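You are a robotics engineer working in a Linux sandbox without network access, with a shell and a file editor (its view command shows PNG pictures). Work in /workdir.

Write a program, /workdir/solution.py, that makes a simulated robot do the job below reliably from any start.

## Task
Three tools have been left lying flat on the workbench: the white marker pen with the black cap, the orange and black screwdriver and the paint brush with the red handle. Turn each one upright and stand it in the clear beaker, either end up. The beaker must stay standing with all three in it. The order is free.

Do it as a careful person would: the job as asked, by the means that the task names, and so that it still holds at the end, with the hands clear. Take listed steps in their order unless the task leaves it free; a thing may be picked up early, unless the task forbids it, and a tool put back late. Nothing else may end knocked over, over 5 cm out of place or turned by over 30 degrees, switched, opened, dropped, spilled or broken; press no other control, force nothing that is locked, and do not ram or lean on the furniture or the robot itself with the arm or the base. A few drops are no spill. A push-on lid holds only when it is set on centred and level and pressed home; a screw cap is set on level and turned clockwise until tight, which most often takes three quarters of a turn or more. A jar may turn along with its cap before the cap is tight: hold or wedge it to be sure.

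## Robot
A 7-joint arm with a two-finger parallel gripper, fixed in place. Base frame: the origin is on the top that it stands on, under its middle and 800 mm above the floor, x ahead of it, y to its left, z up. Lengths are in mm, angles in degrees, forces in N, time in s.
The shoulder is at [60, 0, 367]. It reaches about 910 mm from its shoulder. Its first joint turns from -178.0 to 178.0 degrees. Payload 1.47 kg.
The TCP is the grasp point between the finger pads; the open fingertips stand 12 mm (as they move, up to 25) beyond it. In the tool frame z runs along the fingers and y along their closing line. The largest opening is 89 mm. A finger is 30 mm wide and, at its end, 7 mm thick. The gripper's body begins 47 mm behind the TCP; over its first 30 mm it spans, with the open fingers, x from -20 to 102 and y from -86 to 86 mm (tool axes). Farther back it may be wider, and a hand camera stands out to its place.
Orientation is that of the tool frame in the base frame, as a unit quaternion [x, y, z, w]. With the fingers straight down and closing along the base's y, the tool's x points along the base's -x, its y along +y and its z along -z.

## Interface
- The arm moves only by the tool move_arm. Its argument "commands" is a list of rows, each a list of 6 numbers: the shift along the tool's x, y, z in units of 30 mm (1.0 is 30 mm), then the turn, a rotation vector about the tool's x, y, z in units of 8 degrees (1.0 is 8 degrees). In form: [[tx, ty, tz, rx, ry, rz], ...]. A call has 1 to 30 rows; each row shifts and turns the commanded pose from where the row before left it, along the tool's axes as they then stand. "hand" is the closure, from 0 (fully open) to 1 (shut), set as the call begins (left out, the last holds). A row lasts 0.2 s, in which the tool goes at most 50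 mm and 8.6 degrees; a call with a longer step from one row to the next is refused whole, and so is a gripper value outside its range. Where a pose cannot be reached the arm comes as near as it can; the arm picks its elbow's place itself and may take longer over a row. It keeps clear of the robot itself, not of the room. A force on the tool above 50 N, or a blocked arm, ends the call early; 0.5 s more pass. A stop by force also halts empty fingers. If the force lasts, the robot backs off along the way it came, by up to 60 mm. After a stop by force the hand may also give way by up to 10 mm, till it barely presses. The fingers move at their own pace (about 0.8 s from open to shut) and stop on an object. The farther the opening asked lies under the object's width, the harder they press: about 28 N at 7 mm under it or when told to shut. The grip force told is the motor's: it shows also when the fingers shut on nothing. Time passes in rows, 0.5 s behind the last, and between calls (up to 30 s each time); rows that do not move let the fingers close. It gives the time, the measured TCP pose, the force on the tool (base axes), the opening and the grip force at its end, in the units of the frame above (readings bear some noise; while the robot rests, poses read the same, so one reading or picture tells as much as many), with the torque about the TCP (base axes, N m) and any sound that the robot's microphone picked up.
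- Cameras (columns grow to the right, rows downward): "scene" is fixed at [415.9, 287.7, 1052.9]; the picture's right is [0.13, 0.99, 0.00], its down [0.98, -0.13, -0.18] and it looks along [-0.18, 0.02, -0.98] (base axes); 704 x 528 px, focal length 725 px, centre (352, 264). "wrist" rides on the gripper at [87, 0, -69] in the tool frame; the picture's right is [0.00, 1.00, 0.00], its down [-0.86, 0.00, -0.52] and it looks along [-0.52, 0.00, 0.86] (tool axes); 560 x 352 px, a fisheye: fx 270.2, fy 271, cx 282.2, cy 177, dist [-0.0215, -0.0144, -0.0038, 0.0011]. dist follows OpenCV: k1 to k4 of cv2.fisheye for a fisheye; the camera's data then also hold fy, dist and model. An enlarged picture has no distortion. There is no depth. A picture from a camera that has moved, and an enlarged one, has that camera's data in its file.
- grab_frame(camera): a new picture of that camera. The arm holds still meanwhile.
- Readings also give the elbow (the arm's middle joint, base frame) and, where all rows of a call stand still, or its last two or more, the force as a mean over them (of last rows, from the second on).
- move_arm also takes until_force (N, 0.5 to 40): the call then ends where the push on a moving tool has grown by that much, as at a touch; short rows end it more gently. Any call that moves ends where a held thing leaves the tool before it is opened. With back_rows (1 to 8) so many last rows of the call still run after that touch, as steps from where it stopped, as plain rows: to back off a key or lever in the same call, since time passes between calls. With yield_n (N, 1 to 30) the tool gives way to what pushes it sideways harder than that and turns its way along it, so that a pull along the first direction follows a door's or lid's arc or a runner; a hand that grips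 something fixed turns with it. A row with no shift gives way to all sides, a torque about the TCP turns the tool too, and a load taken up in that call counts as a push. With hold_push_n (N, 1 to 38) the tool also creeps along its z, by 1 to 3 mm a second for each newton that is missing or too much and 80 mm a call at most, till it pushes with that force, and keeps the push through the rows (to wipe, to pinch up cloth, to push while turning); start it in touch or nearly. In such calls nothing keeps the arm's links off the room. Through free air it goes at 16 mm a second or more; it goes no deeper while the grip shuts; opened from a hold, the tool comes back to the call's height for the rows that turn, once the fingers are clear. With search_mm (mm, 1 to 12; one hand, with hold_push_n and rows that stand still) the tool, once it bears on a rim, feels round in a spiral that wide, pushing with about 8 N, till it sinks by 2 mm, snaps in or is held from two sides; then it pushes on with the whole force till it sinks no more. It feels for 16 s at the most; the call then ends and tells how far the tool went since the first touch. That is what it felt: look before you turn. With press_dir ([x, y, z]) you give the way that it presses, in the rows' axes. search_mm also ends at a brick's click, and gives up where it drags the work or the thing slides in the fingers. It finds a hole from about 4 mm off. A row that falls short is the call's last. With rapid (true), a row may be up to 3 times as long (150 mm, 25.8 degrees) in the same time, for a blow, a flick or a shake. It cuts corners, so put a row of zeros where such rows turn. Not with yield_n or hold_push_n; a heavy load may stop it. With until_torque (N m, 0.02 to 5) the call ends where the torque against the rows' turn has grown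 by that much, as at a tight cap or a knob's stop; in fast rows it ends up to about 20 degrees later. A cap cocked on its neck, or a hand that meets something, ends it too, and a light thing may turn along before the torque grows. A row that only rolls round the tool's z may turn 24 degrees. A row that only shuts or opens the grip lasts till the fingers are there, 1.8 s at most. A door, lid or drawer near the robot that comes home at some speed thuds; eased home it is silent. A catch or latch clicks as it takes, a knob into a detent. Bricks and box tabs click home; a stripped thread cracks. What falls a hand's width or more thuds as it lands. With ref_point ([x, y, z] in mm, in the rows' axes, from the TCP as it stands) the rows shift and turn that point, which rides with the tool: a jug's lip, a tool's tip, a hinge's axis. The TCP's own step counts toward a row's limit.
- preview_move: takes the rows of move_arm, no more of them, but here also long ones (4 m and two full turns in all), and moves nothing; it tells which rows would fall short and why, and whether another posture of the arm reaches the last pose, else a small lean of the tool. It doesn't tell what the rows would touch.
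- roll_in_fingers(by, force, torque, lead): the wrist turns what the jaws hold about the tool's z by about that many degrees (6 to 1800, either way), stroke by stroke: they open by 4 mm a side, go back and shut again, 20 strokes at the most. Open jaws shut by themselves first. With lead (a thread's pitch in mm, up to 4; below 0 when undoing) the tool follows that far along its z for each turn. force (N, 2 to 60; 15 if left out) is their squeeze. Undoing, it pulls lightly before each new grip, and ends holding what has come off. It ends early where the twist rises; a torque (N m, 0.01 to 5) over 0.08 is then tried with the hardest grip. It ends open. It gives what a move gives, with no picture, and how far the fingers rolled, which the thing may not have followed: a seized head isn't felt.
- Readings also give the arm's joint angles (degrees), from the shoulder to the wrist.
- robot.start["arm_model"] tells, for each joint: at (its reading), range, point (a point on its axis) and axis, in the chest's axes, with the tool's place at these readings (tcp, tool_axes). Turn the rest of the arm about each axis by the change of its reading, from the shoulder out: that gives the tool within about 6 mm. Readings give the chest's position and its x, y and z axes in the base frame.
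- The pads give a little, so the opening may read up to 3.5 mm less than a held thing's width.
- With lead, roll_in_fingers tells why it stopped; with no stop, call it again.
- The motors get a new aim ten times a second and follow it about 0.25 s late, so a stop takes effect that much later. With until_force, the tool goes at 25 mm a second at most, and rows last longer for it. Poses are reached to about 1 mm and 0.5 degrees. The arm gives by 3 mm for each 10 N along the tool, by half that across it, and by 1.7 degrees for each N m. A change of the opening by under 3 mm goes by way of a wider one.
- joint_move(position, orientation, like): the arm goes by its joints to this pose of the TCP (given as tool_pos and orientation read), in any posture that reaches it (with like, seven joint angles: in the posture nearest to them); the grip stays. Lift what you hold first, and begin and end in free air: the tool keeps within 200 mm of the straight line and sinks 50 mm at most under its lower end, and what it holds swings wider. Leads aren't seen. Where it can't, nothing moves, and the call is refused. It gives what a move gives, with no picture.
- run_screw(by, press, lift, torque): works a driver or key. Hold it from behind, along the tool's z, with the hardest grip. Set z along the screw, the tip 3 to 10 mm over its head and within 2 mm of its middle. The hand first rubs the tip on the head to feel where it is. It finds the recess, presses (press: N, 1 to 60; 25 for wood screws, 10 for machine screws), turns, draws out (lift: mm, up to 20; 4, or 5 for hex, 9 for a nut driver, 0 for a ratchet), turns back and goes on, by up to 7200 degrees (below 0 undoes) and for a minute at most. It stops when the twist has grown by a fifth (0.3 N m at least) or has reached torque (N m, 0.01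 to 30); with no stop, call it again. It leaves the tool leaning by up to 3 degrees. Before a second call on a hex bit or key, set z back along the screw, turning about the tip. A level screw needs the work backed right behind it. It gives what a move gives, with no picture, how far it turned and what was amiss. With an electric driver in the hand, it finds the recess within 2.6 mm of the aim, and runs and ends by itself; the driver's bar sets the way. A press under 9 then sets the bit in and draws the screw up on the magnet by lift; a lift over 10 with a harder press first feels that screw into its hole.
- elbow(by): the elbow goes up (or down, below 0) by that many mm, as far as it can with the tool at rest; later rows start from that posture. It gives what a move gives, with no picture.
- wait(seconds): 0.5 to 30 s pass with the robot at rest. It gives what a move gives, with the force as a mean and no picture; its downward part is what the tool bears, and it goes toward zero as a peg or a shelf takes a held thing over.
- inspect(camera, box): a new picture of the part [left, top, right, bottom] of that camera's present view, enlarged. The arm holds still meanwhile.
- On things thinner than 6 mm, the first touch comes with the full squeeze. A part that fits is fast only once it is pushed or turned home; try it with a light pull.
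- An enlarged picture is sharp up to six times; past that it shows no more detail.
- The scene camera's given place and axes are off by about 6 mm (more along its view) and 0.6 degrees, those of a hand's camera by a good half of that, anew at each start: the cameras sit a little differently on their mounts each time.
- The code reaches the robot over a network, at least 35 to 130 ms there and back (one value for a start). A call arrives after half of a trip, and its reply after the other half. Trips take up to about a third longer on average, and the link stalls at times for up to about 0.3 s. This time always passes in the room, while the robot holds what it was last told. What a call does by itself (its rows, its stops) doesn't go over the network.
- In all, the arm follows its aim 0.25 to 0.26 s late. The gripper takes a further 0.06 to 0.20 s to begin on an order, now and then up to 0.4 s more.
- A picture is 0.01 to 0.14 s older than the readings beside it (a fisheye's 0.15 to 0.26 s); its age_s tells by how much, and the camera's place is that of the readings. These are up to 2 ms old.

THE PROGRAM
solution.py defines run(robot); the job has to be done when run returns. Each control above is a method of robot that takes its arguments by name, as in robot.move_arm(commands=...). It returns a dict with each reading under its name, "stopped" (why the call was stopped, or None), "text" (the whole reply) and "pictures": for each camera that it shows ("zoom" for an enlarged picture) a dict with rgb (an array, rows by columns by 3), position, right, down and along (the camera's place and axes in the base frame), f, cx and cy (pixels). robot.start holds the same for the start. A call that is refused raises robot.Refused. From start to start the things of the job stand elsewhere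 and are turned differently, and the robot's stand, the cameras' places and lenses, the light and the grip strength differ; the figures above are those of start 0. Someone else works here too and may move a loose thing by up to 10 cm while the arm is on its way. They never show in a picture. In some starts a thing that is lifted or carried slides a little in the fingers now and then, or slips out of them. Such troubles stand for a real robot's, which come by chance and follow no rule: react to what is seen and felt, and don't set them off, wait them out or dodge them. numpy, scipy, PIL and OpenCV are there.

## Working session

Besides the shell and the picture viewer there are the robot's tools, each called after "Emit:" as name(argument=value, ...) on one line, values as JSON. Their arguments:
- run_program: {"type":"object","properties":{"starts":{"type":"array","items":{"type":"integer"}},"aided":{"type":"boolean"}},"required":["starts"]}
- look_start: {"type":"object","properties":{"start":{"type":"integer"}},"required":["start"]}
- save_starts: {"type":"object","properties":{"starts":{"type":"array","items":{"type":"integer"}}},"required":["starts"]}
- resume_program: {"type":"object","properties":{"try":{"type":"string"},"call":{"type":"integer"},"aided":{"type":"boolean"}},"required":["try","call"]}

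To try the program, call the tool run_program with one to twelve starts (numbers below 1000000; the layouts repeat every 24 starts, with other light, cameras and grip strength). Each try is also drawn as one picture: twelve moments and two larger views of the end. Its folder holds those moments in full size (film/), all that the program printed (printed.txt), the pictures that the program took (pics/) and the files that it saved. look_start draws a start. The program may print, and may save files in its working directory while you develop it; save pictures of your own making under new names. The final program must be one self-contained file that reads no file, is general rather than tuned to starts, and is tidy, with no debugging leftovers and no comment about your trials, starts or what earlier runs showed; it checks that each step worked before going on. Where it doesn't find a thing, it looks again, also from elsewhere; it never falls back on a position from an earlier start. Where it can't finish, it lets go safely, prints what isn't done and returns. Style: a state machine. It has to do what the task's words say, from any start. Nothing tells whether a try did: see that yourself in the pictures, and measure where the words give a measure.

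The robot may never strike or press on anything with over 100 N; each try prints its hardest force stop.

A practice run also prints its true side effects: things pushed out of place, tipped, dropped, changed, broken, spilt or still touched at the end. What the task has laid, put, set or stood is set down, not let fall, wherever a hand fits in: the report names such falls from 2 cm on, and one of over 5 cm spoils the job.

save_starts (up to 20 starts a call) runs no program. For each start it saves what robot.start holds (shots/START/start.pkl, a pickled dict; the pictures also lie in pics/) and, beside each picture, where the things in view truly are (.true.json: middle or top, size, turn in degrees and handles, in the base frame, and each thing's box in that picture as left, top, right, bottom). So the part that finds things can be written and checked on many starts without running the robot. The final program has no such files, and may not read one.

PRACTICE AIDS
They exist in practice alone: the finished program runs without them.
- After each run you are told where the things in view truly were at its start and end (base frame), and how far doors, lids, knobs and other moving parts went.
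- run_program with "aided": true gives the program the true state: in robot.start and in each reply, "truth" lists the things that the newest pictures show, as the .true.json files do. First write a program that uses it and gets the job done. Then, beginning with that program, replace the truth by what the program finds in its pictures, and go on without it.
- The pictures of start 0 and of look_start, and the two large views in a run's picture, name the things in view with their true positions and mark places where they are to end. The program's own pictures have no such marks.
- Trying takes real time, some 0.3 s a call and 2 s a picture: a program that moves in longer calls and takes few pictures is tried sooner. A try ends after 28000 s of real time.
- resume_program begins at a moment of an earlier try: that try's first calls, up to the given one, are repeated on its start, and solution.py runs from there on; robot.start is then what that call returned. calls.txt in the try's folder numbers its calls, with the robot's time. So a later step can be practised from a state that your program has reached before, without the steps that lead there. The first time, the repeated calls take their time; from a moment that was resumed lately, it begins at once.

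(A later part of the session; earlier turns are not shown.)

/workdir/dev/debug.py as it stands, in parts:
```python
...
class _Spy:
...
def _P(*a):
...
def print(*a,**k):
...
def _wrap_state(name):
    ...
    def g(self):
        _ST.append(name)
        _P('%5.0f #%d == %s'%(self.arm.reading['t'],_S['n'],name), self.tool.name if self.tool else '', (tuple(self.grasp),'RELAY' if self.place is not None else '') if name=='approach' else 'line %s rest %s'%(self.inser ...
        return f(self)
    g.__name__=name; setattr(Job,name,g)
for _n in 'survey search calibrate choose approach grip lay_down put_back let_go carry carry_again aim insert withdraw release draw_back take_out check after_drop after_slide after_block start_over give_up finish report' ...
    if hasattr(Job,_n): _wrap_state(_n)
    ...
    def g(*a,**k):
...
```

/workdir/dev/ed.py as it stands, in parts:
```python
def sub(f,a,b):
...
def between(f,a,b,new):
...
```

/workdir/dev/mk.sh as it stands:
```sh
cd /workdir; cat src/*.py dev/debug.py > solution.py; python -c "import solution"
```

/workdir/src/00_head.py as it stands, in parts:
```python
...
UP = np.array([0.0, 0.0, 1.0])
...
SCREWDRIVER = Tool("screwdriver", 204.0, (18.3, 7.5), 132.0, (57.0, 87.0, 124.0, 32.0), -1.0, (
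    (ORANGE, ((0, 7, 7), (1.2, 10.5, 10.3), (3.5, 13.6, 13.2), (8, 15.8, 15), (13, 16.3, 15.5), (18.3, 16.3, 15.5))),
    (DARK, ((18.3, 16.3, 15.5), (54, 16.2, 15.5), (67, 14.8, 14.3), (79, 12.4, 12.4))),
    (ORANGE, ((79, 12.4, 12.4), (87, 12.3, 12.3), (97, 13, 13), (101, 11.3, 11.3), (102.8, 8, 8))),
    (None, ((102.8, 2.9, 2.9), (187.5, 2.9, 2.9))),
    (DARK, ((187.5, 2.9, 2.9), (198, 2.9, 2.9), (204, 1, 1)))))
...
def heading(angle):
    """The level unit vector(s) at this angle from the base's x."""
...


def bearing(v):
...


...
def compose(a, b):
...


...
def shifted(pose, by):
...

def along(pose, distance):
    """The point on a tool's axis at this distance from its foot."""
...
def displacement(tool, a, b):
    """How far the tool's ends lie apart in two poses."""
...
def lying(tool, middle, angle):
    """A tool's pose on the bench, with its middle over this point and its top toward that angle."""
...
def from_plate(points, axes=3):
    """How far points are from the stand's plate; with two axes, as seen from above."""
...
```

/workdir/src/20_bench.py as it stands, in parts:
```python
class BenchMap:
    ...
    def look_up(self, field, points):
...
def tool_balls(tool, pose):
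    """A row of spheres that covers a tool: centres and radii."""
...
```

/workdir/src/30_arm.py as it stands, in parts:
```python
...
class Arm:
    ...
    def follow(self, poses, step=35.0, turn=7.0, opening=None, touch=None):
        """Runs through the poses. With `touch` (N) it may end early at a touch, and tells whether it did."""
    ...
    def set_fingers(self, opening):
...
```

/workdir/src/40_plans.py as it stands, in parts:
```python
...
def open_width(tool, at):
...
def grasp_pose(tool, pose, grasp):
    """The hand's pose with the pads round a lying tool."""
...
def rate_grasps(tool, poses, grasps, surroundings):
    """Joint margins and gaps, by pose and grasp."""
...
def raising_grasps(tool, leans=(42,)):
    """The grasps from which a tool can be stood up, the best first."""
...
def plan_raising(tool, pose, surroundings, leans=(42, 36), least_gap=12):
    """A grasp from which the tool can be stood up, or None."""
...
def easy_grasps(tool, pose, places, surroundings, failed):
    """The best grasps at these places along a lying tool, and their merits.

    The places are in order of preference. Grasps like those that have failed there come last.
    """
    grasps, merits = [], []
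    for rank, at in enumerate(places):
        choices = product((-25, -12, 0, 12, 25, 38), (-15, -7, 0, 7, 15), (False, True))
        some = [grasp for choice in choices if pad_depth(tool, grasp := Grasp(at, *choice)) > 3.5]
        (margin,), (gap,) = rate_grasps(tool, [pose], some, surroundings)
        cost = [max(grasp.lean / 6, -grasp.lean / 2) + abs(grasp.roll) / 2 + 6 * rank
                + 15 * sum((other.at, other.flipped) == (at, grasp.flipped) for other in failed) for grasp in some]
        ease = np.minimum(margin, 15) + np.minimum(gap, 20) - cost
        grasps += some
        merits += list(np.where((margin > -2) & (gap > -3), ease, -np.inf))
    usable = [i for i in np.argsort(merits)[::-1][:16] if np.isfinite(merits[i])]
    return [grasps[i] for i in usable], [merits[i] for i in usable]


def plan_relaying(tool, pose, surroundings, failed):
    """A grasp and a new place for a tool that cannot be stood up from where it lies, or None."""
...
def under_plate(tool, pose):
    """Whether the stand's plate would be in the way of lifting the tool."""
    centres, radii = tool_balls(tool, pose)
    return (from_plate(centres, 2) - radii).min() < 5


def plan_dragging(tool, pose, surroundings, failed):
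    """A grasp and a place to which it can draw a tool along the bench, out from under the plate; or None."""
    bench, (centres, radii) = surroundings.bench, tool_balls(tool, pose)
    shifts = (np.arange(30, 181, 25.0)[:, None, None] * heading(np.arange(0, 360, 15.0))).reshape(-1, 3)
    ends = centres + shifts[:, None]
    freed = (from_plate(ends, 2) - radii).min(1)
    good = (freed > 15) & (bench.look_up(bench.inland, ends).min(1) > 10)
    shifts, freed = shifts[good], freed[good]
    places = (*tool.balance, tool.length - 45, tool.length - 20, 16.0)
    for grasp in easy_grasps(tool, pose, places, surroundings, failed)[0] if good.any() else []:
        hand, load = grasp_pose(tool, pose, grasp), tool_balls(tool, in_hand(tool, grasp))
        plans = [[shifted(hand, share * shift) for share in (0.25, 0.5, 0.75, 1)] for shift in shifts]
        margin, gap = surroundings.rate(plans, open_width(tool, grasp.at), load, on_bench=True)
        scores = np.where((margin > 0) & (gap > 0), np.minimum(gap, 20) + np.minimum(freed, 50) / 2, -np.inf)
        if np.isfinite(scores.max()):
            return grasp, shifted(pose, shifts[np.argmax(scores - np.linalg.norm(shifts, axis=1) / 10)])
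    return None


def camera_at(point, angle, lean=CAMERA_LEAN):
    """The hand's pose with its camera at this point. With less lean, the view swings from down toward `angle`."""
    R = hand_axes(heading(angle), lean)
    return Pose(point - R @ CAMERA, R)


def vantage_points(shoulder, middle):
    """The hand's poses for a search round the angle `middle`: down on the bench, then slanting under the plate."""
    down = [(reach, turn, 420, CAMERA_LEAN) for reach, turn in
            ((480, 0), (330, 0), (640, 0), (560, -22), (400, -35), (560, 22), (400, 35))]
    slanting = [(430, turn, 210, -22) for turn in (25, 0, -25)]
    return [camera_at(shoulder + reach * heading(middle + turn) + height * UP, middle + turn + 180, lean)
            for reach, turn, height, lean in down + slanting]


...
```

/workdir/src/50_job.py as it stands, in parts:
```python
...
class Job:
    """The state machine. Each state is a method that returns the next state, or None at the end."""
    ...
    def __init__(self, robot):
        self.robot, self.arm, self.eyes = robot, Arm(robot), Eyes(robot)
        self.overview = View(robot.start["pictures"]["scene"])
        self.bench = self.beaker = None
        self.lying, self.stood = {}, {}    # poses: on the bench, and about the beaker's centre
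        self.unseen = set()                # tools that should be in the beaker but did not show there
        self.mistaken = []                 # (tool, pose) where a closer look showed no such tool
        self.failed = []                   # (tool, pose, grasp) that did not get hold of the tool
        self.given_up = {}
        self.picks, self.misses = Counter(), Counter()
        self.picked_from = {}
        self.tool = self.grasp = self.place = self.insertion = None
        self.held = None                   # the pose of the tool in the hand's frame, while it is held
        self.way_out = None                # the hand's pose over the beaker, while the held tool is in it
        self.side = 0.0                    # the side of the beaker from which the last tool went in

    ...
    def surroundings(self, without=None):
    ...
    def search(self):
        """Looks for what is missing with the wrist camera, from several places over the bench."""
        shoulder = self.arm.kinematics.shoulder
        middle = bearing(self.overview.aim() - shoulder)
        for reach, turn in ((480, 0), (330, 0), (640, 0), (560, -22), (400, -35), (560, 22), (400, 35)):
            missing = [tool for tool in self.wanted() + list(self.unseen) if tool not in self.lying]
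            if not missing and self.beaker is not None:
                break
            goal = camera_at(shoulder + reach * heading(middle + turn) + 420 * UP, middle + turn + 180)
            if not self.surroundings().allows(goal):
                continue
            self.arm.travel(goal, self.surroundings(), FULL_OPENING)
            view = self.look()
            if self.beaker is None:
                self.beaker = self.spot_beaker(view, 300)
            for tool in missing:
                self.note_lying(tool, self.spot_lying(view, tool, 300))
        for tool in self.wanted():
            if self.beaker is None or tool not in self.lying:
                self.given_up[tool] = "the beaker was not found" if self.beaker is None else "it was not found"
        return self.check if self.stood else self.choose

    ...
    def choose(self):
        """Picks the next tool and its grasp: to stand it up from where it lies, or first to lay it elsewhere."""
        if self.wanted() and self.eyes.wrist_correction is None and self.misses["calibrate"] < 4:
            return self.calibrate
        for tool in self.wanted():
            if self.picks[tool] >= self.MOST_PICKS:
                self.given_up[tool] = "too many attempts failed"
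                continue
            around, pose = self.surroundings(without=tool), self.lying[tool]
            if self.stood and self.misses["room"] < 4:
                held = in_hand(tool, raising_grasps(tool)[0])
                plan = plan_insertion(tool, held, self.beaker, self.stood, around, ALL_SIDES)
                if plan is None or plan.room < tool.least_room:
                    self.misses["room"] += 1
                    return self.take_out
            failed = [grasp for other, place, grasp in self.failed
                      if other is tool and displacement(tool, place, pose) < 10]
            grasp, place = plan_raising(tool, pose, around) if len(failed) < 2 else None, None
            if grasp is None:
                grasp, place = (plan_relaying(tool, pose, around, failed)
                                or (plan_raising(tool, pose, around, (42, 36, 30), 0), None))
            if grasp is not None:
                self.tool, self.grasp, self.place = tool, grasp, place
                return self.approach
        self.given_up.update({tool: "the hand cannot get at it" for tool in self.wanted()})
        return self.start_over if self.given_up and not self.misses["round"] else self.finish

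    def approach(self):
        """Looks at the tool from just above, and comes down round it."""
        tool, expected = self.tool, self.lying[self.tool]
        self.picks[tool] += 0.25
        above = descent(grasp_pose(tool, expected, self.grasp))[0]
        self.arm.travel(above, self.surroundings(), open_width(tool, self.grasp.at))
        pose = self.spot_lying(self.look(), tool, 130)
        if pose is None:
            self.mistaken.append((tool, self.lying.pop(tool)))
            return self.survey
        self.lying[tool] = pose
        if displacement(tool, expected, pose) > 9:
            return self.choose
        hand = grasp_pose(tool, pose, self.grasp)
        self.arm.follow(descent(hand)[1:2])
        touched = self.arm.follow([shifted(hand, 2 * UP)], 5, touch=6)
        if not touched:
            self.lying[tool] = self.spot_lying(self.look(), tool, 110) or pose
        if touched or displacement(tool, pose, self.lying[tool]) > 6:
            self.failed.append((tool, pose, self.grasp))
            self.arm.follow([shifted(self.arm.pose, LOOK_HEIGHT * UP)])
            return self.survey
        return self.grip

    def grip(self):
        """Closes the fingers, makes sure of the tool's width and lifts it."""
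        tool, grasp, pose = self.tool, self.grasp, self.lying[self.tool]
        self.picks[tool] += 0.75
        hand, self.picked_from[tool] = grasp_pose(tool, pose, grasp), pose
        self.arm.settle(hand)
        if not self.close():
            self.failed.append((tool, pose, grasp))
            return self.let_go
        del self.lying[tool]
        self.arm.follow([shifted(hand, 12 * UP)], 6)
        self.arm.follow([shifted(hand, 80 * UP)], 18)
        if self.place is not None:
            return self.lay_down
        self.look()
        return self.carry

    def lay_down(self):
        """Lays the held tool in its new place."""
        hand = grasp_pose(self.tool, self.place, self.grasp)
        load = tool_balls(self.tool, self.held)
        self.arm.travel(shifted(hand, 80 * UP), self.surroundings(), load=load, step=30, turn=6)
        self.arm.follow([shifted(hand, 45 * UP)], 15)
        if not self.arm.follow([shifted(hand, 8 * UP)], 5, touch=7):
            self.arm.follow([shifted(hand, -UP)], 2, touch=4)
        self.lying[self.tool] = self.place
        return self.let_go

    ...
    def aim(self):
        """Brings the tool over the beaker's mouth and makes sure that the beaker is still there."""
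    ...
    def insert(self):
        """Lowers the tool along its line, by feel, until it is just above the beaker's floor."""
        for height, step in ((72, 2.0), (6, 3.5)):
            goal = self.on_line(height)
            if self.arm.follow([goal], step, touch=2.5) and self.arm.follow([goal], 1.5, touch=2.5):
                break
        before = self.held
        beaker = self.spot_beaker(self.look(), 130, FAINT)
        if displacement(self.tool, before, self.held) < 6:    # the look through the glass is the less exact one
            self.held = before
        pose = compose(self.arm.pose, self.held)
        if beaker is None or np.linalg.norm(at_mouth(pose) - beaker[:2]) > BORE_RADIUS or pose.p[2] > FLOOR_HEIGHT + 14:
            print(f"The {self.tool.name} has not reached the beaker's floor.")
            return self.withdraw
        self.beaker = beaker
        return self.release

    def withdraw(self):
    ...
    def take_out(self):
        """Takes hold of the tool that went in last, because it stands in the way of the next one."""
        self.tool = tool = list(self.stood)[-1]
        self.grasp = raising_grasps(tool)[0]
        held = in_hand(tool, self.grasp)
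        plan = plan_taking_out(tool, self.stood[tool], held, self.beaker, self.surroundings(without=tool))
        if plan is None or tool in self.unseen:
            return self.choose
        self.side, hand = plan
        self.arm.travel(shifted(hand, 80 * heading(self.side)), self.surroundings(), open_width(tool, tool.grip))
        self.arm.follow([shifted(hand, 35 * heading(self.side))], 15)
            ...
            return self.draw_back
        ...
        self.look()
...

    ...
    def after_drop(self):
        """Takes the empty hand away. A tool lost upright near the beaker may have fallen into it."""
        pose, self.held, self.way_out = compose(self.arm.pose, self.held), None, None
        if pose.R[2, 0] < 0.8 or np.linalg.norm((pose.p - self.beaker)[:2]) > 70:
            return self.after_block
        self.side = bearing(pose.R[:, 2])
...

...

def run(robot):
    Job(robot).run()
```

View /workdir/dev/t.png

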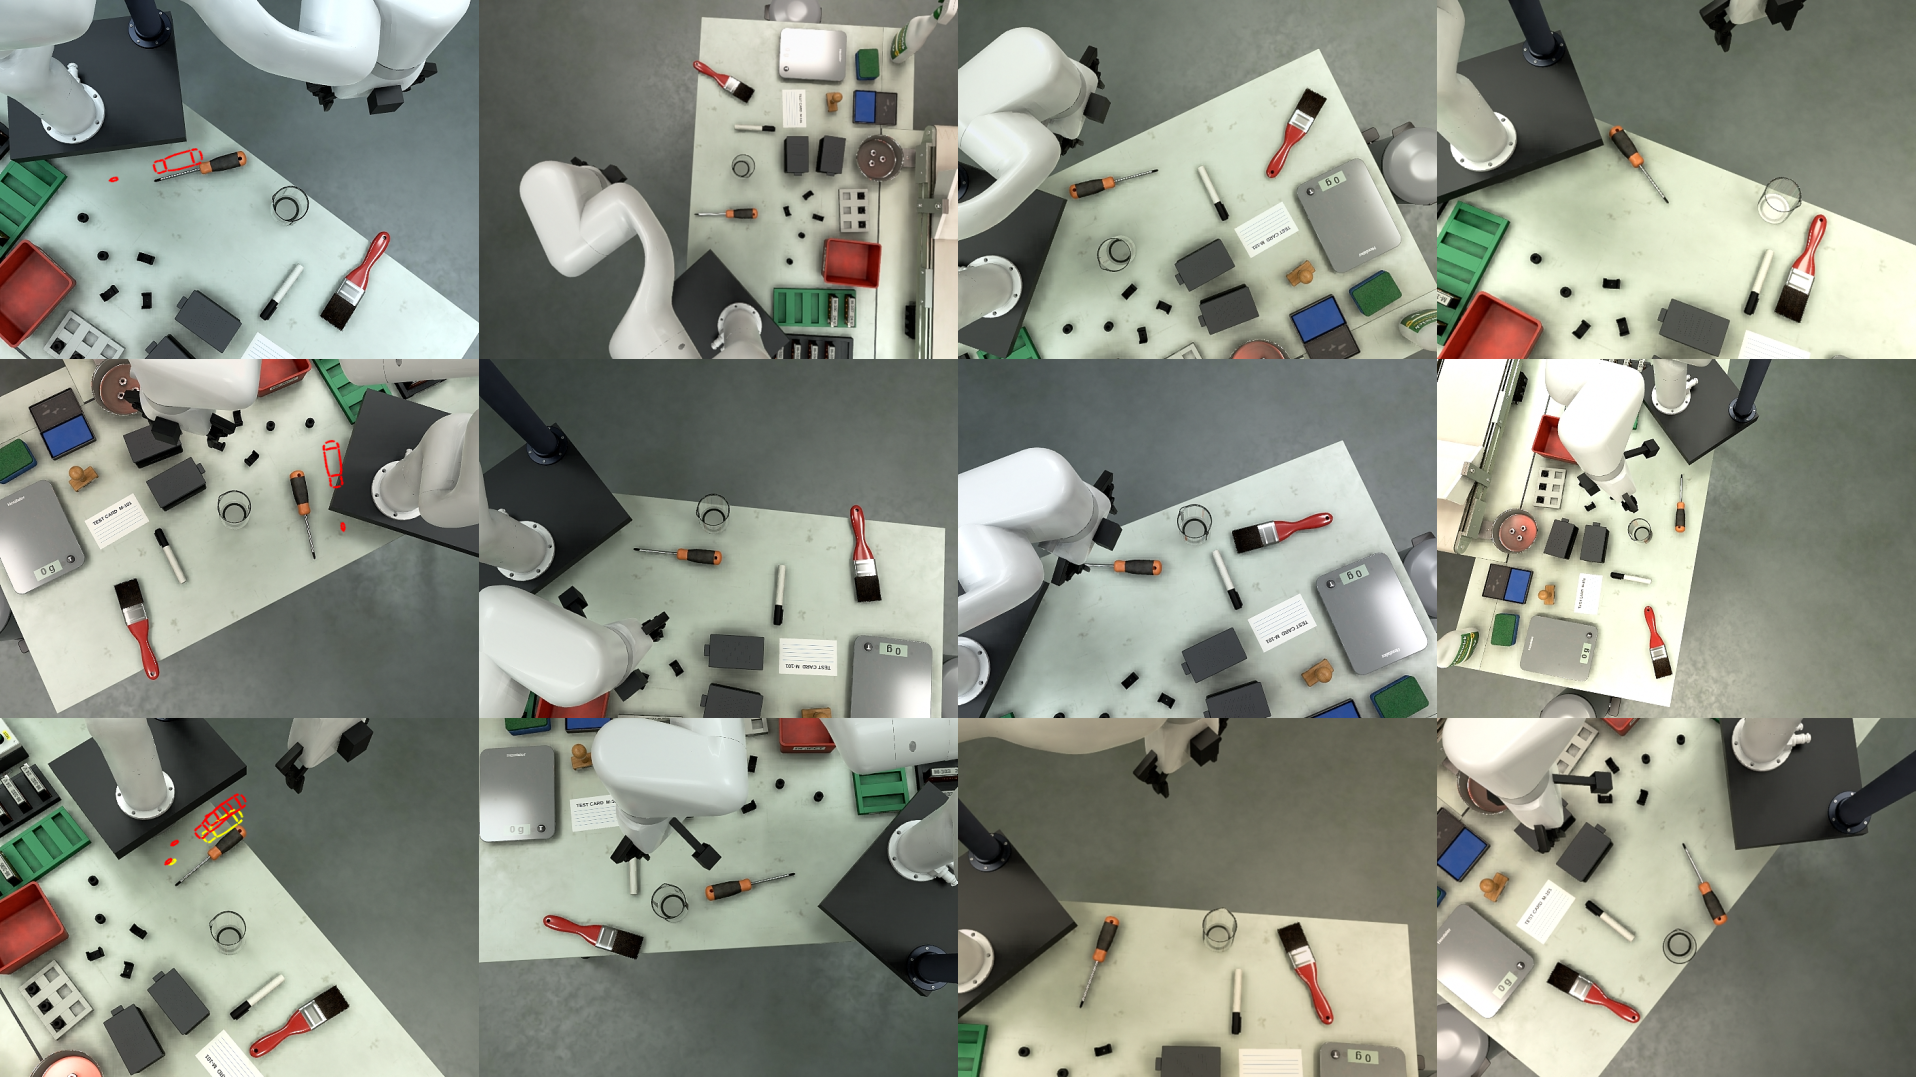

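```bash
cd /workdir; python - <<'E'
exec(open('dev/ed.py').read())
f='src/40_plans.py'
sub(f,"(-15, -7, 0, 7, 15), (False","(-21, -14, -7, 0, 7, 14, 21), (False")
sub(f,"radii).min() < 5\n","radii).min() < 8\n")
sub(f,"good = (freed > 15)","good = (freed > 20)")
sub(f,'''            ((480, 0), (330, 0), (640, 0), (560, -22), (400, -35), (560, 22), (400, 35))]
    slanting = [(430, turn, 210, -22) for turn in (25, 0, -25)]
    return [camera_at(shoulder + reach * heading(middle + turn) + height * UP, middle + turn + 180, lean)
            for reach, turn, height, lean in down + slanting]
''','''            ((480, 0), (640, 0), (560, -22), (430, -35), (560, 22), (430, 35))]
    slanting = [(430, turn, 210, -22) for turn in (25, 0, -25)]
    return [camera_at(shoulder + reach * heading(middle + turn) + height * UP, middle + turn + 180, lean)
            for reach, turn, height, lean in down + slanting]
''')
sub(f,'''def camera_at(''','''def plan_picking(tool, pose, surroundings, failed):
    """A grasp for a lying tool (or None), and where it must be brought before it can be stood up (or None)."""
    if under_plate(tool, pose):
        return plan_dragging(tool, pose, surroundings, failed) or (None, None)
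    if len(failed) < 2 and (grasp := plan_raising(tool, pose, surroundings)):
        return grasp, None
    return (plan_relaying(tool, pose, surroundings, failed)
            or (plan_raising(tool, pose, surroundings, (42, 36, 30), 0), None))


def camera_at(''')
f='src/50_job.py'
between(f,"            grasp, place = plan_raising(tool, pose, around) if","                return self.approach",'''            grasp, place = plan_picking(tool, pose, around, failed)
            if grasp is not None:
                self.tool, self.grasp, self.place, self.dragging = tool, grasp, place, under_plate(tool, pose)
''')
between(f,"        middle = bearing(self.overview.aim() - shoulder)\n        for reach","            missing =",'''        for goal in vantage_points(shoulder, bearing(self.overview.aim() - shoulder)):
''')
sub(f,'''            goal = camera_at(shoulder + reach * heading(middle + turn) + 420 * UP, middle + turn + 180)
''','')
sub(f,'''        if displacement(tool, expected, pose) > 9:
''','''        if displacement(tool, expected, pose) > 9 or under_plate(tool, pose) and not self.dragging:
''')
sub(f,'''        del self.lying[tool]
        self.arm.follow([shifted(hand, 12 * UP)], 6)
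''','''        del self.lying[tool]
        if self.dragging:
            return self.drag
        self.arm.follow([shifted(hand, 12 * UP)], 6)
''')
sub(f,'''    def lay_down(self):
''','''    def drag(self):
        """Draws the tool along the bench, out from under the stand's plate."""
        hand = grasp_pose(self.tool, self.place, self.grasp)
        self.arm.follow([shifted(self.arm.pose, 3 * UP), shifted(hand, 3 * UP), shifted(hand, UP)], 6)
        self.lying[self.tool] = self.place
        return self.let_go

    def lay_down(self):
''')
sub(f,'''        self.held = None
        self.arm.set_fingers(open_width(self.tool, self.grasp.at))
''','''        self.held, self.dragging = None, False
        self.arm.set_fingers(open_width(self.tool, self.grasp.at))
''')
sub(f,'''        self.held = None                   # the pose''','''        self.dragging = False              # whether the tool is to be drawn to its place, not lifted
        self.held = None                   # the pose''')
sub(f,'''        pose, self.held, self.way_out = compose(self.arm.pose, self.held), None, None
''','''        pose, self.held, self.way_out = compose(self.arm.pose, self.held), None, None
        self.arm.follow([shifted(self.arm.pose, 3 * UP)], opening=open_width(self.tool, self.grasp.at), touch=10)
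''')
sub(f,'''            return self.withdraw
        lowest =''','''            return self.withdraw
        if self.dragging and self.held is not None:
            return self.let_go
        lowest =''')
sub(f,'''        self.tool = tool = list(self.stood)[-1]
        self.grasp = raising_grasps(tool)[0]
''','''        tool = list(self.stood)[-1]
        self.tool, self.grasp, self.dragging = tool, raising_grasps(tool)[0], False
''')
f='dev/debug.py'
sub(f,"approach grip lay_down","approach grip drag lay_down")
sub(f,"'RELAY' if self.place is not None else ''","'DRAG' if self.dragging else 'RELAY' if self.place is not None else ''")
sub(f,"def run(robot):",'''_PRE={'on':1300<=_K<1400,'target':None}
_ch=Job.choose
def _choose(self):
    if not _PRE['on'] or self.eyes.wrist_correction is None: return _ch(self)
    rng=np.random.default_rng(_K); tool=SCREWDRIVER; p0=self.lying[tool]; S=self.surroundings(without=tool); M=self.bench; found=[]
    for _ in range(3000):
        pose=lying(tool,along(p0,102)+rng.uniform(60,105)*heading(rng.uniform(0,360)),bearing(p0.R[:,0])+rng.uniform(-10,10)); c,r=tool_balls(tool,pose)
        n=(from_plate(c,2)==0).sum()
        if n<2 or (np.linalg.norm((c-self.beaker)[:,:2],axis=1)-r-33).min()<0: continue
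        if M.look_up(M.inland,c[1:8]).min()<-15 or np.linalg.norm(c[:,:2],axis=1).min()<125: continue
        plan=plan_dragging(tool,pose,S,[])
        if plan is None: continue
        (m,),(g,)=rate_grasps(tool,[p0],[plan[0]],S)
        if m[0]>0 and g[0]>0: found.append((n,pose,plan))
        if len(found)>3: break
    if not found: _PRE['on']=False; _P('      NO PRELUDE'); return _ch(self)
    n,_PRE['target'],(self.grasp,self.place)=max(found,key=lambda f:f[0]); self.tool=tool
    _P('      PRELUDE balls under',n,_PRE['target'].p,bearing(_PRE['target'].R[:,0]))
    return self.approach
_choose.__name__='choose'; Job.choose=_choose
_lg=Job.let_go
def _let_go(self):
    if _PRE['on'] and self.held is not None:
        _PRE['on']=False; hand=grasp_pose(self.tool,_PRE['target'],self.grasp)
        self.arm.follow([shifted(self.arm.pose,3*UP),shifted(hand,3*UP),shifted(hand,UP)],6); self.lying.pop(self.tool); _P('      PRELUDE done')
    return _lg(self)
_let_go.__name__='let_go'; Job.let_go=_let_go
_ca=Job.carry
def _carry(self):
    if 1300<=_K<1400:
        if self.tool is SCREWDRIVER: _P('      SCREWDRIVER GOT')
        else: _P('      SCREWDRIVER SKIPPED')
        return None
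    return _ca(self)
_carry.__name__='carry'; Job.carry=_carry
def run(robot):''')
E
sh dev/mk.sh; python -c "print([k%24 for k in (1320,1322,1323,1324,1325,1327,1328,1330)])"
```

```text
[0, 2, 3, 4, 5, 7, 8, 10]
```

Emit:
run_program(starts=[75,1320,1322,1323,1324,1325,1327,1330], aided=true)

```text
start 75: the program ran to its end; ended at 325 s after 195 calls; force stops 0; side effects: none; picture: runs/016_start75/film.png
truly, at the start (base frame, mm): marker pen middle [494.0, 411.0, 8.0], turned -135.0 degrees; lab beaker middle [375.0, 500.0, 48.0], turned -146.0 degrees; cross screwdriver middle [185.0, 274.0, 15.0], turned 15.0 degrees; grease brush middle [505.0, 503.0, 8.0], turned -45.0 degrees; housing lid middle [530.0, 247.0, 56.0], turned -132.0 degrees; clip jaw middle [390.0, 122.0, 13.0], turned to -0.0 degrees (shut 0.0, open 20.0); mounting clip middle [396.0, 134.0, 10.0], turned -115.0 degrees
truly, at the end (base frame, mm): marker pen middle [388.0, 516.0, 79.0], turned 178.0 degrees; lab beaker middle [376.0, 500.0, 48.0], turned -145.0 degrees; cross screwdriver middle [368.0, 507.0, 105.0], turned -50.0 degrees; grease brush middle [378.0, 484.0, 114.0], turned 105.0 degrees; housing lid middle [530.0, 247.0, 56.0], turned -132.0 degrees; clip jaw middle [390.0, 122.0, 13.0], turned to -0.0 degrees (shut 0.0, open 20.0); mounting clip middle [396.0, 134.0, 10.0], turned -115.0 degrees; clip jaw middle [467.0, 129.0, 13.0], turned to -0.0 degrees (shut 0.0, open 20.0); mounting clip middle [481.0, 127.0, 10.0], turned 175.0 degrees; spacer middle [378.0, 46.0, 8.0], turned -95.0 degrees; mounting clip middle [456.0, 53.0, 10.0], turned -60.0 degrees; clip jaw middle [463.0, 41.0, 13.0], turned to -0.0 degrees (shut 0.0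, open 20.0); housing lid middle [611.0, 173.0, 56.0], turned -140.0 degrees; module housing middle [534.0, 251.0, 26.0], turned -132.0 degrees; spacer middle [293.0, 11.0, 8.0], turned -135.0 degrees; module housing middle [615.0, 177.0, 26.0], turned -140.0 degrees
truly, parts that move: clip jaw turns from 0 (shut) to 20 (open) degrees: -0 at the start, -0 to -0 on the way, -0 at the end; clip jaw turns from 0 (shut) to 20 (open) degrees: -0 at the start, -0 to -0 on the way, -0 at the end; clip jaw turns from 0 (shut) to 20 (open) degrees: -0 at the start, -0 to -0 on the way, -0 at the end; clip jaw turns from 0 (shut) to 20 (open) degrees: -0 at the start, -0 to -0 on the way, -0 at the end; parts scale tare button slides from 0 (shut) to 2 (open) mm: -0 at the start, -0 to -0 on the way, -0 at the end
The marker pen has slipped out of the fingers.
{'survey': 7, 'choose': 7, 'calibrate': 1, 'approach': 5, 'grip': 5, 'carry': 3, 'aim': 3, 'insert': 3, 'release': 3, 'draw_back': 3, 'check': 5, 'lay_down': 1, 'let_go': 1, 'after_drop': 1, 'after_block': 1, 'finish': 1, 'report': 1} 195 calls

start 1320: the program ran to its end; ended at 152 s after 95 calls; force stops 0; side effects: screwdriver is still touched; picture: runs/016_start1320/film.png
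truly, at the start (base frame, mm): marker pen middle [459.0, 376.0, 8.0], turned -135.0 degrees; lab beaker middle [295.0, 404.0, 48.0], turned 62.0 degrees; cross screwdriver middle [187.0, 233.0, 15.0], turned -83.0 degrees; grease brush middle [459.0, 531.0, 8.0], turned -42.0 degrees; housing lid middle [495.0, 212.0, 56.0], turned -132.0 degrees; clip jaw middle [355.0, 87.0, 13.0], turned to -0.0 degrees (shut 0.0, open 20.0); clip jaw middle [432.0, 93.0, 13.0], turned to -0.0 degrees (shut 0.0, open 20.0); mounting clip middle [361.0, 99.0, 10.0], turned -115.0 degrees; mounting clip middle [445.0, 92.0, 10.0], turned 175.0 degrees; housing lid middle [576.0, 138.0, 56.0], turned -140.0 degrees; spacer middle [343.0, 11.0, 8.0], turned -95.0 degrees; clip jaw middle [428.0, 6.0, 13.0], turned to -0.0 degrees (shut 0.0, open 20.0); mounting clip middle [421.0, 18.0, 10.0], turned -60.0 degrees; module housing middle [498.0, 216.0, 26.0], turned -132.0 degrees; spacer middle [258.0, -25.0, 8.0], turned -135.0 degrees; module housing middle [580.0, 142.0, 26.0], turned -140.0 degrees
truly, at the end (base frame, mm): marker pen middle [459.0, 376.0, 8.0], turned -135.0 degrees; lab beaker middle [295.0, 404.0, 48.0], turned 62.0 degrees; cross screwdriver middle [280.0, 237.0, 97.0], turned -30.0 degrees; grease brush middle [459.0, 531.0, 8.0], turned -42.0 degrees; housing lid middle [495.0, 212.0, 56.0], turned -132.0 degrees; module housing middle [498.0, 216.0, 26.0], turned -132.0 degrees; spacer middle [343.0, 11.0, 8.0], turned -95.0 degrees; marker cap middle [497.0, 339.0, 8.0], turned -135.0 degrees; spacer middle [258.0, -25.0, 8.0], turned -135.0 degrees; housing lid middle [576.0, 138.0, 56.0], turned -140.0 degrees; module housing middle [580.0,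 142.0, 26.0], turned -140.0 degrees; test card middle [608.0, 332.0, 0.0], turned -131.0 degrees; spacer tray middle [523.0, -42.0, 7.0], turned -131.0 degrees; spacer middle [571.0, -23.0, 13.0], turned -55.0 degrees; spacer middle [541.0, -57.0, 13.0], turned -15.0 degrees; reject bin middle [396.0, -141.0, 33.0], turned -138.0 degrees
truly, parts that move: clip jaw turns from 0 (shut) to 20 (open) degrees: -0 at the start, -0 to -0 on the way, -0 at the end; clip jaw turns from 0 (shut) to 20 (open) degrees: -0 at the start, -0 to -0 on the way, -0 at the end; clip jaw turns from 0 (shut) to 20 (open) degrees: -0 at the start, -0 to -0 on the way, -0 at the end; parts scale tare button slides from 0 (shut) to 2 (open) mm: -0 at the start, -0 to -0 on the way, -0 at the end
{'survey': 5, 'choose': 4, 'calibrate': 1, 'approach': 4, 'grip': 4, 'lay_down': 2, 'let_go': 3, 'drag': 1} 95 calls

start 1322: the program ran to its end; ended at 845 s after 609 calls; force stops 0; side effects: none; picture: runs/016_start1322/film.png
truly, at the start (base frame, mm): marker pen middle [423.0, 340.0, 8.0], turned -135.0 degrees; lab beaker middle [274.0, 141.0, 48.0], turned 66.0 degrees; cross screwdriver middle [210.0, 286.0, 15.0], turned 35.0 degrees; grease brush middle [559.0, 524.0, 8.0], turned 80.0 degrees; housing lid middle [459.0, 176.0, 56.0], turned -132.0 degrees
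truly, at the end (base frame, mm): marker pen middle [423.0, 340.0, 8.0], turned -135.0 degrees; lab beaker middle [274.0, 141.0, 48.0], turned 66.0 degrees; cross screwdriver middle [210.0, 286.0, 15.0], turned 35.0 degrees; grease brush middle [559.0, 524.0, 8.0], turned 80.0 degrees
truly, parts that move: clip jaw turns from 0 (shut) to 20 (open) degrees: -0 at the start, -0 to -0 on the way, -0 at the end; clip jaw turns from 0 (shut) to 20 (open) degrees: -0 at the start, -0 to -0 on the way, -0 at the end; clip jaw turns from 0 (shut) to 20 (open) degrees: -0 at the start, -0 to -0 on the way, -0 at the end
Not done: the screwdriver is not in the beaker; too much went wrong.
Not done: the marker pen is not in the beaker; too much went wrong.
Not done: the paint brush is not in the beaker; too much went wrong.
{'survey': 2, 'choose': 1, 'calibrate': 1, 'approach': 197, 'give_up': 1, 'finish': 1, 'report': 1} 609 calls

start 1323: the program ran to its end; ended at 168 s after 99 calls; force stops 0; side effects: screwdriver is still touched; picture: runs/016_start1323/film.png
truly, at the start (base frame, mm): marker pen middle [494.0, 411.0, 8.0], turned -135.0 degrees; lab beaker middle [375.0, 500.0, 48.0], turned -146.0 degrees; cross screwdriver middle [185.0, 274.0, 15.0], turned 15.0 degrees; grease brush middle [505.0, 503.0, 8.0], turned -45.0 degrees; housing lid middle [530.0, 247.0, 56.0], turned -132.0 degrees; module housing middle [534.0, 251.0, 26.0], turned -132.0 degrees; clip jaw middle [390.0, 122.0, 13.0], turned to -0.0 degrees (shut 0.0, open 20.0); mounting clip middle [396.0, 134.0, 10.0], turned -115.0 degrees; housing lid middle [611.0, 173.0, 56.0], turned -140.0 degrees; clip jaw middle [467.0, 129.0, 13.0], turned to -0.0 degrees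 (shut 0.0, open 20.0); mounting clip middle [481.0, 127.0, 10.0], turned 175.0 degrees; marker cap middle [533.0, 374.0, 8.0], turned -135.0 degrees; mounting clip middle [456.0, 53.0, 10.0], turned -60.0 degrees; module housing middle [615.0, 177.0, 26.0], turned -140.0 degrees; spacer middle [378.0, 46.0, 8.0], turned -95.0 degrees; clip jaw middle [463.0, 41.0, 13.0], turned to -0.0 degrees (shut 0.0, open 20.0)
truly, at the end (base frame, mm): marker pen middle [494.0, 411.0, 8.0], turned -135.0 degrees; lab beaker middle [330.0, 432.0, 48.0], turned -145.0 degrees; cross screwdriver middle [288.0, 188.0, 95.0], turned 19.0 degrees; grease brush middle [505.0, 503.0, 8.0], turned -45.0 degrees; clip jaw middle [390.0, 122.0, 13.0], turned to -0.0 degrees (shut 0.0, open 20.0); mounting clip middle [396.0, 134.0, 10.0], turned -115.0 degrees; spacer middle [378.0, 46.0, 8.0], turned -95.0 degrees; spacer middle [293.0, 11.0, 8.0], turned -135.0 degrees; mounting clip middle [456.0, 53.0, 10.0], turned -60.0 degrees; housing lid middle [530.0, 247.0, 56.0], turned -132.0 degrees; clip jaw middle [463.0, 41.0, 13.0], turned to -0.0 degrees (shut 0.0, open 20.0); module housing middle [534.0, 251.0, 26.0], turned -132.0 degrees; marker cap middle [533.0, 374.0, 8.0], turned -135.0 degrees; housing lid middle [611.0, 173.0, 56.0], turned -140.0 degrees; module housing middle [615.0, 177.0, 26.0], turned -140.0 degrees; spacer tray middle [559.0, -7.0, 7.0], turned -131.0 degrees
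truly, parts that move: clip jaw turns from 0 (shut) to 20 (open) degrees: -0 at the start, -0 to -0 on the way, -0 at the end; clip jaw turns from 0 (shut) to 20 (open) degrees: -0 at the start, -0 to -0 on the way, -0 at the end; clip jaw turns from 0 (shut) to 20 (open) degrees: -0 at the start, -0 to -0 on the way, -0 at the end; parts scale tare button slides from 0 (shut) to 2 (open) mm: -0 at the start, -0 to -0 on the way, -0 at the end
{'survey': 6, 'choose': 5, 'calibrate': 2, 'approach': 4, 'grip': 4, 'lay_down': 1, 'let_go': 3, 'drag': 1} 99 calls

start 1324: the program ran to its end; ended at 123 s after 70 calls; force stops 0; side effects: screwdriver is still touched; picture: runs/016_start1324/film.png
truly, at the start (base frame, mm): marker pen middle [340.0, -424.0, 8.0], turned 135.0 degrees; lab beaker middle [199.0, -324.0, 48.0], turned 74.0 degrees; cross screwdriver middle [152.0, -169.0, 15.0], turned 30.0 degrees; grease brush middle [508.0, -441.0, 8.0], turned -143.0 degrees; housing lid middle [103.0, -540.0, 56.0], turned 130.0 degrees; housing lid middle [176.0, -459.0, 56.0], turned 138.0 degrees; module housing middle [106.0, -544.0, 26.0], turned 130.0 degrees; clip jaw middle [58.0, -396.0, 13.0], turned to -0.0 degrees (shut 0.0, open 20.0); module housing middle [180.0, -463.0, 26.0], turned 138.0 degrees; mounting clip middle [57.0, -410.0, 10.0], turned 85.0 degrees; spacer middle [-58.0, -535.0, 13.0], turned -145.0 degrees; nut middle [-4.0, -631.0, 18.0], turned 160.0 degrees; nut middle [18.0, -658.0, 18.0], turned 135.0 degrees; clip jaw middle [-30.0, -392.0, 13.0], turned to -0.0 degrees (shut 0.0, open 20.0); spacer middle [-93.0, -505.0, 13.0], turned -105.0 degrees; steel parts dish middle [-4.0, -654.0, 21.0],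 turned 135.0 degrees
truly, at the end (base frame, mm): marker pen middle [340.0, -424.0, 8.0], turned 135.0 degrees; lab beaker middle [199.0, -324.0, 48.0], turned 74.0 degrees; cross screwdriver middle [170.0, -178.0, 95.0], turned 36.0 degrees; grease brush middle [508.0, -441.0, 8.0], turned -143.0 degrees; mounting clip middle [64.0, -325.0, 10.0], turned 155.0 degrees; clip jaw middle [51.0, -319.0, 13.0], turned to -0.0 degrees (shut 0.0, open 20.0); spacer middle [-60.0, -223.0, 8.0], turned 135.0 degrees; spacer middle [-25.0, -308.0, 8.0], turned 175.0 degrees; clip jaw middle [58.0, -396.0, 13.0], turned to -0.0 degrees (shut 0.0, open 20.0); housing lid middle [176.0, -459.0, 56.0], turned 138.0 degrees; mounting clip middle [57.0, -410.0, 10.0], turned 85.0 degrees; module housing middle [180.0, -463.0, 26.0], turned 138.0 degrees; mounting clip middle [-18.0, -385.0, 10.0], turned -150.0 degrees; marker cap middle [304.0, -462.0, 8.0], turned 135.0 degrees; clip jaw middle [-30.0, -392.0, 13.0], turned to -0.0 degrees (shut 0.0, open 20.0); housing lid middle [103.0, -540.0, 56.0], turned 130.0 degrees
truly, parts that move: clip jaw turns from 0 (shut) to 20 (open) degrees: -0 at the start, -0 to -0 on the way, -0 at the end; clip jaw turns from 0 (shut) to 20 (open) degrees: -0 at the start, -0 to -0 on the way, -0 at the end; clip jaw turns from 0 (shut) to 20 (open) degrees: -0 at the start, -0 to -0 on the way, -0 at the end
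{'survey': 4, 'choose': 3, 'calibrate': 1, 'approach': 3, 'grip': 3, 'lay_down': 1, 'let_go': 2, 'drag': 1} 70 calls

start 1325: the program ran to its end; ended at 168 s after 93 calls; force stops 0; side effects: screwdriver is still touched; picture: runs/016_start1325/film.png
truly, at the start (base frame, mm): marker pen middle [459.0, 376.0, 8.0], turned -135.0 degrees; lab beaker middle [235.0, 363.0, 48.0], turned 66.0 degrees; cross screwdriver middle [247.0, 248.0, 15.0], turned -135.0 degrees; grease brush middle [511.0, 578.0, 8.0], turned -34.0 degrees; marker cap middle [497.0, 339.0, 8.0], turned -135.0 degrees; housing lid middle [495.0, 212.0, 56.0], turned -132.0 degrees; module housing middle [498.0, 216.0, 26.0], turned -132.0 degrees
truly, at the end (base frame, mm): marker pen middle [459.0, 376.0, 8.0], turned -135.0 degrees; lab beaker middle [235.0, 363.0, 48.0], turned 66.0 degrees; cross screwdriver middle [352.0, 340.0, 95.0], turned -90.0 degrees; grease brush middle [511.0, 578.0, 8.0], turned -34.0 degrees; housing lid middle [495.0, 212.0, 56.0], turned -132.0 degrees; marker cap middle [497.0, 339.0, 8.0], turned -135.0 degrees; module housing middle [498.0, 216.0, 26.0], turned -132.0 degrees; mounting clip middle [361.0, 99.0, 10.0], turned -115.0 degrees; clip jaw middle [355.0, 87.0, 13.0], turned to -0.0 degrees (shut 0.0, open 20.0); clip jaw middle [432.0, 93.0, 13.0], turned to -0.0 degrees (shut 0.0, open 20.0); mounting clip middle [445.0, 92.0, 10.0], turned 175.0 degrees; test card middle [608.0, 332.0, 0.0], turned -131.0 degrees; housing lid middle [576.0, 138.0, 56.0], turned -140.0 degrees; module housing middle [580.0, 142.0, 26.0], turned -140.0 degrees; mounting clip middle [421.0, 18.0, 10.0], turned -60.0 degrees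; spacer middle [343.0, 11.0, 8.0], turned -95.0 degrees
truly, parts that move: clip jaw turns from 0 (shut) to 20 (open) degrees: -0 at the start, -0 to -0 on the way, -0 at the end; clip jaw turns from 0 (shut) to 20 (open) degrees: -0 at the start, -0 to -0 on the way, -0 at the end; clip jaw turns from 0 (shut) to 20 (open) degrees: -0 at the start, -0 to -0 on the way, -0 at the end
{'survey': 5, 'choose': 4, 'calibrate': 1, 'approach': 4, 'grip': 4, 'lay_down': 2, 'let_go': 3, 'drag': 1} 93 calls

start 1327: the program ran to its end; ended at 154 s after 91 calls; force stops 0; side effects: screwdriver is still touched; picture: runs/016_start1327/film.png
truly, at the start (base frame, mm): marker pen middle [494.0, 411.0, 8.0], turned -135.0 degrees; lab beaker middle [391.0, 306.0, 48.0], turned -156.0 degrees; cross screwdriver middle [222.0, 290.0, 15.0], turned -126.0 degrees; grease brush middle [546.0, 618.0, 8.0], turned 70.0 degrees
truly, at the end (base frame, mm): marker pen middle [494.0, 411.0, 8.0], turned -135.0 degrees; lab beaker middle [391.0, 306.0, 48.0], turned -156.0 degrees; cross screwdriver middle [262.0, 236.0, 96.0], turned 104.0 degrees; grease brush middle [546.0, 618.0, 8.0], turned 70.0 degrees; mounting clip middle [396.0, 134.0, 10.0], turned -115.0 degrees; clip jaw middle [390.0, 122.0, 13.0], turned to -0.0 degrees (shut 0.0, open 20.0); clip jaw middle [467.0, 129.0, 13.0], turned to -0.0 degrees (shut 0.0, open 20.0); spacer middle [378.0, 46.0, 8.0], turned -95.0 degrees; spacer middle [293.0, 11.0, 8.0], turned -135.0 degrees; housing lid middle [530.0, 247.0, 56.0], turned -132.0 degrees; mounting clip middle [481.0, 127.0, 10.0], turned 175.0 degrees; module housing middle [534.0, 251.0, 26.0], turned -132.0 degrees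; mounting clip middle [456.0, 53.0, 10.0], turned -60.0 degrees; marker cap middle [533.0, 374.0, 8.0], turned -135.0 degrees; clip jaw middle [463.0, 41.0, 13.0], turned to -0.0 degrees (shut 0.0, open 20.0); housing lid middle [611.0, 173.0, 56.0], turned -140.0 degrees
truly, parts that move: clip jaw turns from 0 (shut) to 20 (open) degrees: -0 at the start, -0 to -0 on the way, -0 at the end; clip jaw turns from 0 (shut) to 20 (open) degrees: -0 at the start, -0 to -0 on the way, -0 at the end; clip jaw turns from 0 (shut) to 20 (open) degrees: -0 at the start, -0 to -0 on the way, -0 at the end
{'survey': 5, 'choose': 4, 'calibrate': 1, 'approach': 4, 'grip': 4, 'lay_down': 2, 'let_go': 3, 'drag': 1} 91 calls

start 1330: the program ran to its end; ended at 192 s after 110 calls; force stops 0; side effects: screwdriver is still touched; picture: runs/016_start1330/film.png
truly, at the start (base frame, mm): marker pen middle [459.0, 376.0, 8.0], turned -135.0 degrees; lab beaker middle [333.0, 435.0, 48.0], turned -55.0 degrees; cross screwdriver middle [208.0, 199.0, 15.0], turned -58.0 degrees; grease brush middle [518.0, 525.0, 8.0], turned 158.0 degrees; housing lid middle [495.0, 212.0, 56.0], turned -132.0 degrees; marker cap middle [497.0, 339.0, 8.0], turned -135.0 degrees; module housing middle [498.0, 216.0, 26.0], turned -132.0 degrees; housing lid middle [576.0, 138.0, 56.0], turned -140.0 degrees; test card middle [608.0, 332.0, 0.0], turned -131.0 degrees; mounting clip middle [361.0, 99.0, 10.0], turned -115.0 degrees; clip jaw middle [432.0, 93.0, 13.0], turned to -0.0 degrees (shut 0.0, open 20.0)
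truly, at the end (base frame, mm): marker pen middle [459.0, 376.0, 8.0], turned -135.0 degrees; lab beaker middle [333.0, 435.0, 48.0], turned -55.0 degrees; cross screwdriver middle [343.0, 325.0, 93.0], turned -26.0 degrees; grease brush middle [518.0, 525.0, 8.0], turned 158.0 degrees; housing lid middle [495.0, 212.0, 56.0], turned -132.0 degrees; marker cap middle [497.0, 339.0, 8.0], turned -135.0 degrees; module housing middle [498.0, 216.0, 26.0], turned -132.0 degrees; mounting clip middle [361.0, 99.0, 10.0], turned -115.0 degrees; clip jaw middle [355.0, 87.0, 13.0], turned to -0.0 degrees (shut 0.0, open 20.0); clip jaw middle [432.0, 93.0, 13.0], turned to -0.0 degrees (shut 0.0, open 20.0); mounting clip middle [445.0, 92.0, 10.0], turned 175.0 degrees; test card middle [608.0, 332.0, 0.0], turned -131.0 degrees; housing lid middle [576.0, 138.0, 56.0], turned -140.0 degrees; module housing middle [580.0, 142.0, 26.0], turned -140.0 degrees; mounting clip middle [421.0, 18.0, 10.0], turned -60.0 degrees; spacer middle [343.0, 11.0, 8.0], turned -95.0 degrees
truly, parts that move: clip jaw turns from 0 (shut) to 20 (open) degrees: -0 at the start, -0 to -0 on the way, -0 at the end; clip jaw turns from 0 (shut) to 20 (open) degrees: -0 at the start, -0 to -0 on the way, -0 at the end; clip jaw turns from 0 (shut) to 20 (open) degrees: -0 at the start, -0 to -0 on the way, -0 at the end; clip jaw turns from 0 (shut) to 20 (open) degrees: -0 at the start, -0 to -0 on the way, -0 at the end; parts scale tare button slides from 0 (shut) to 2 (open) mm: -0 at the start, -0 to -0 on the way, -0 at the end
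The screwdriver has slipped out of the fingers.
The screwdriver has slipped out of the fingers.
The screwdriver has slipped out of the fingers.
{'survey': 6, 'choose': 5, 'calibrate': 1, 'approach': 5, 'grip': 5, 'lay_down': 3, 'after_drop': 3, 'after_block': 3, 'let_go': 1} 110 calls
```

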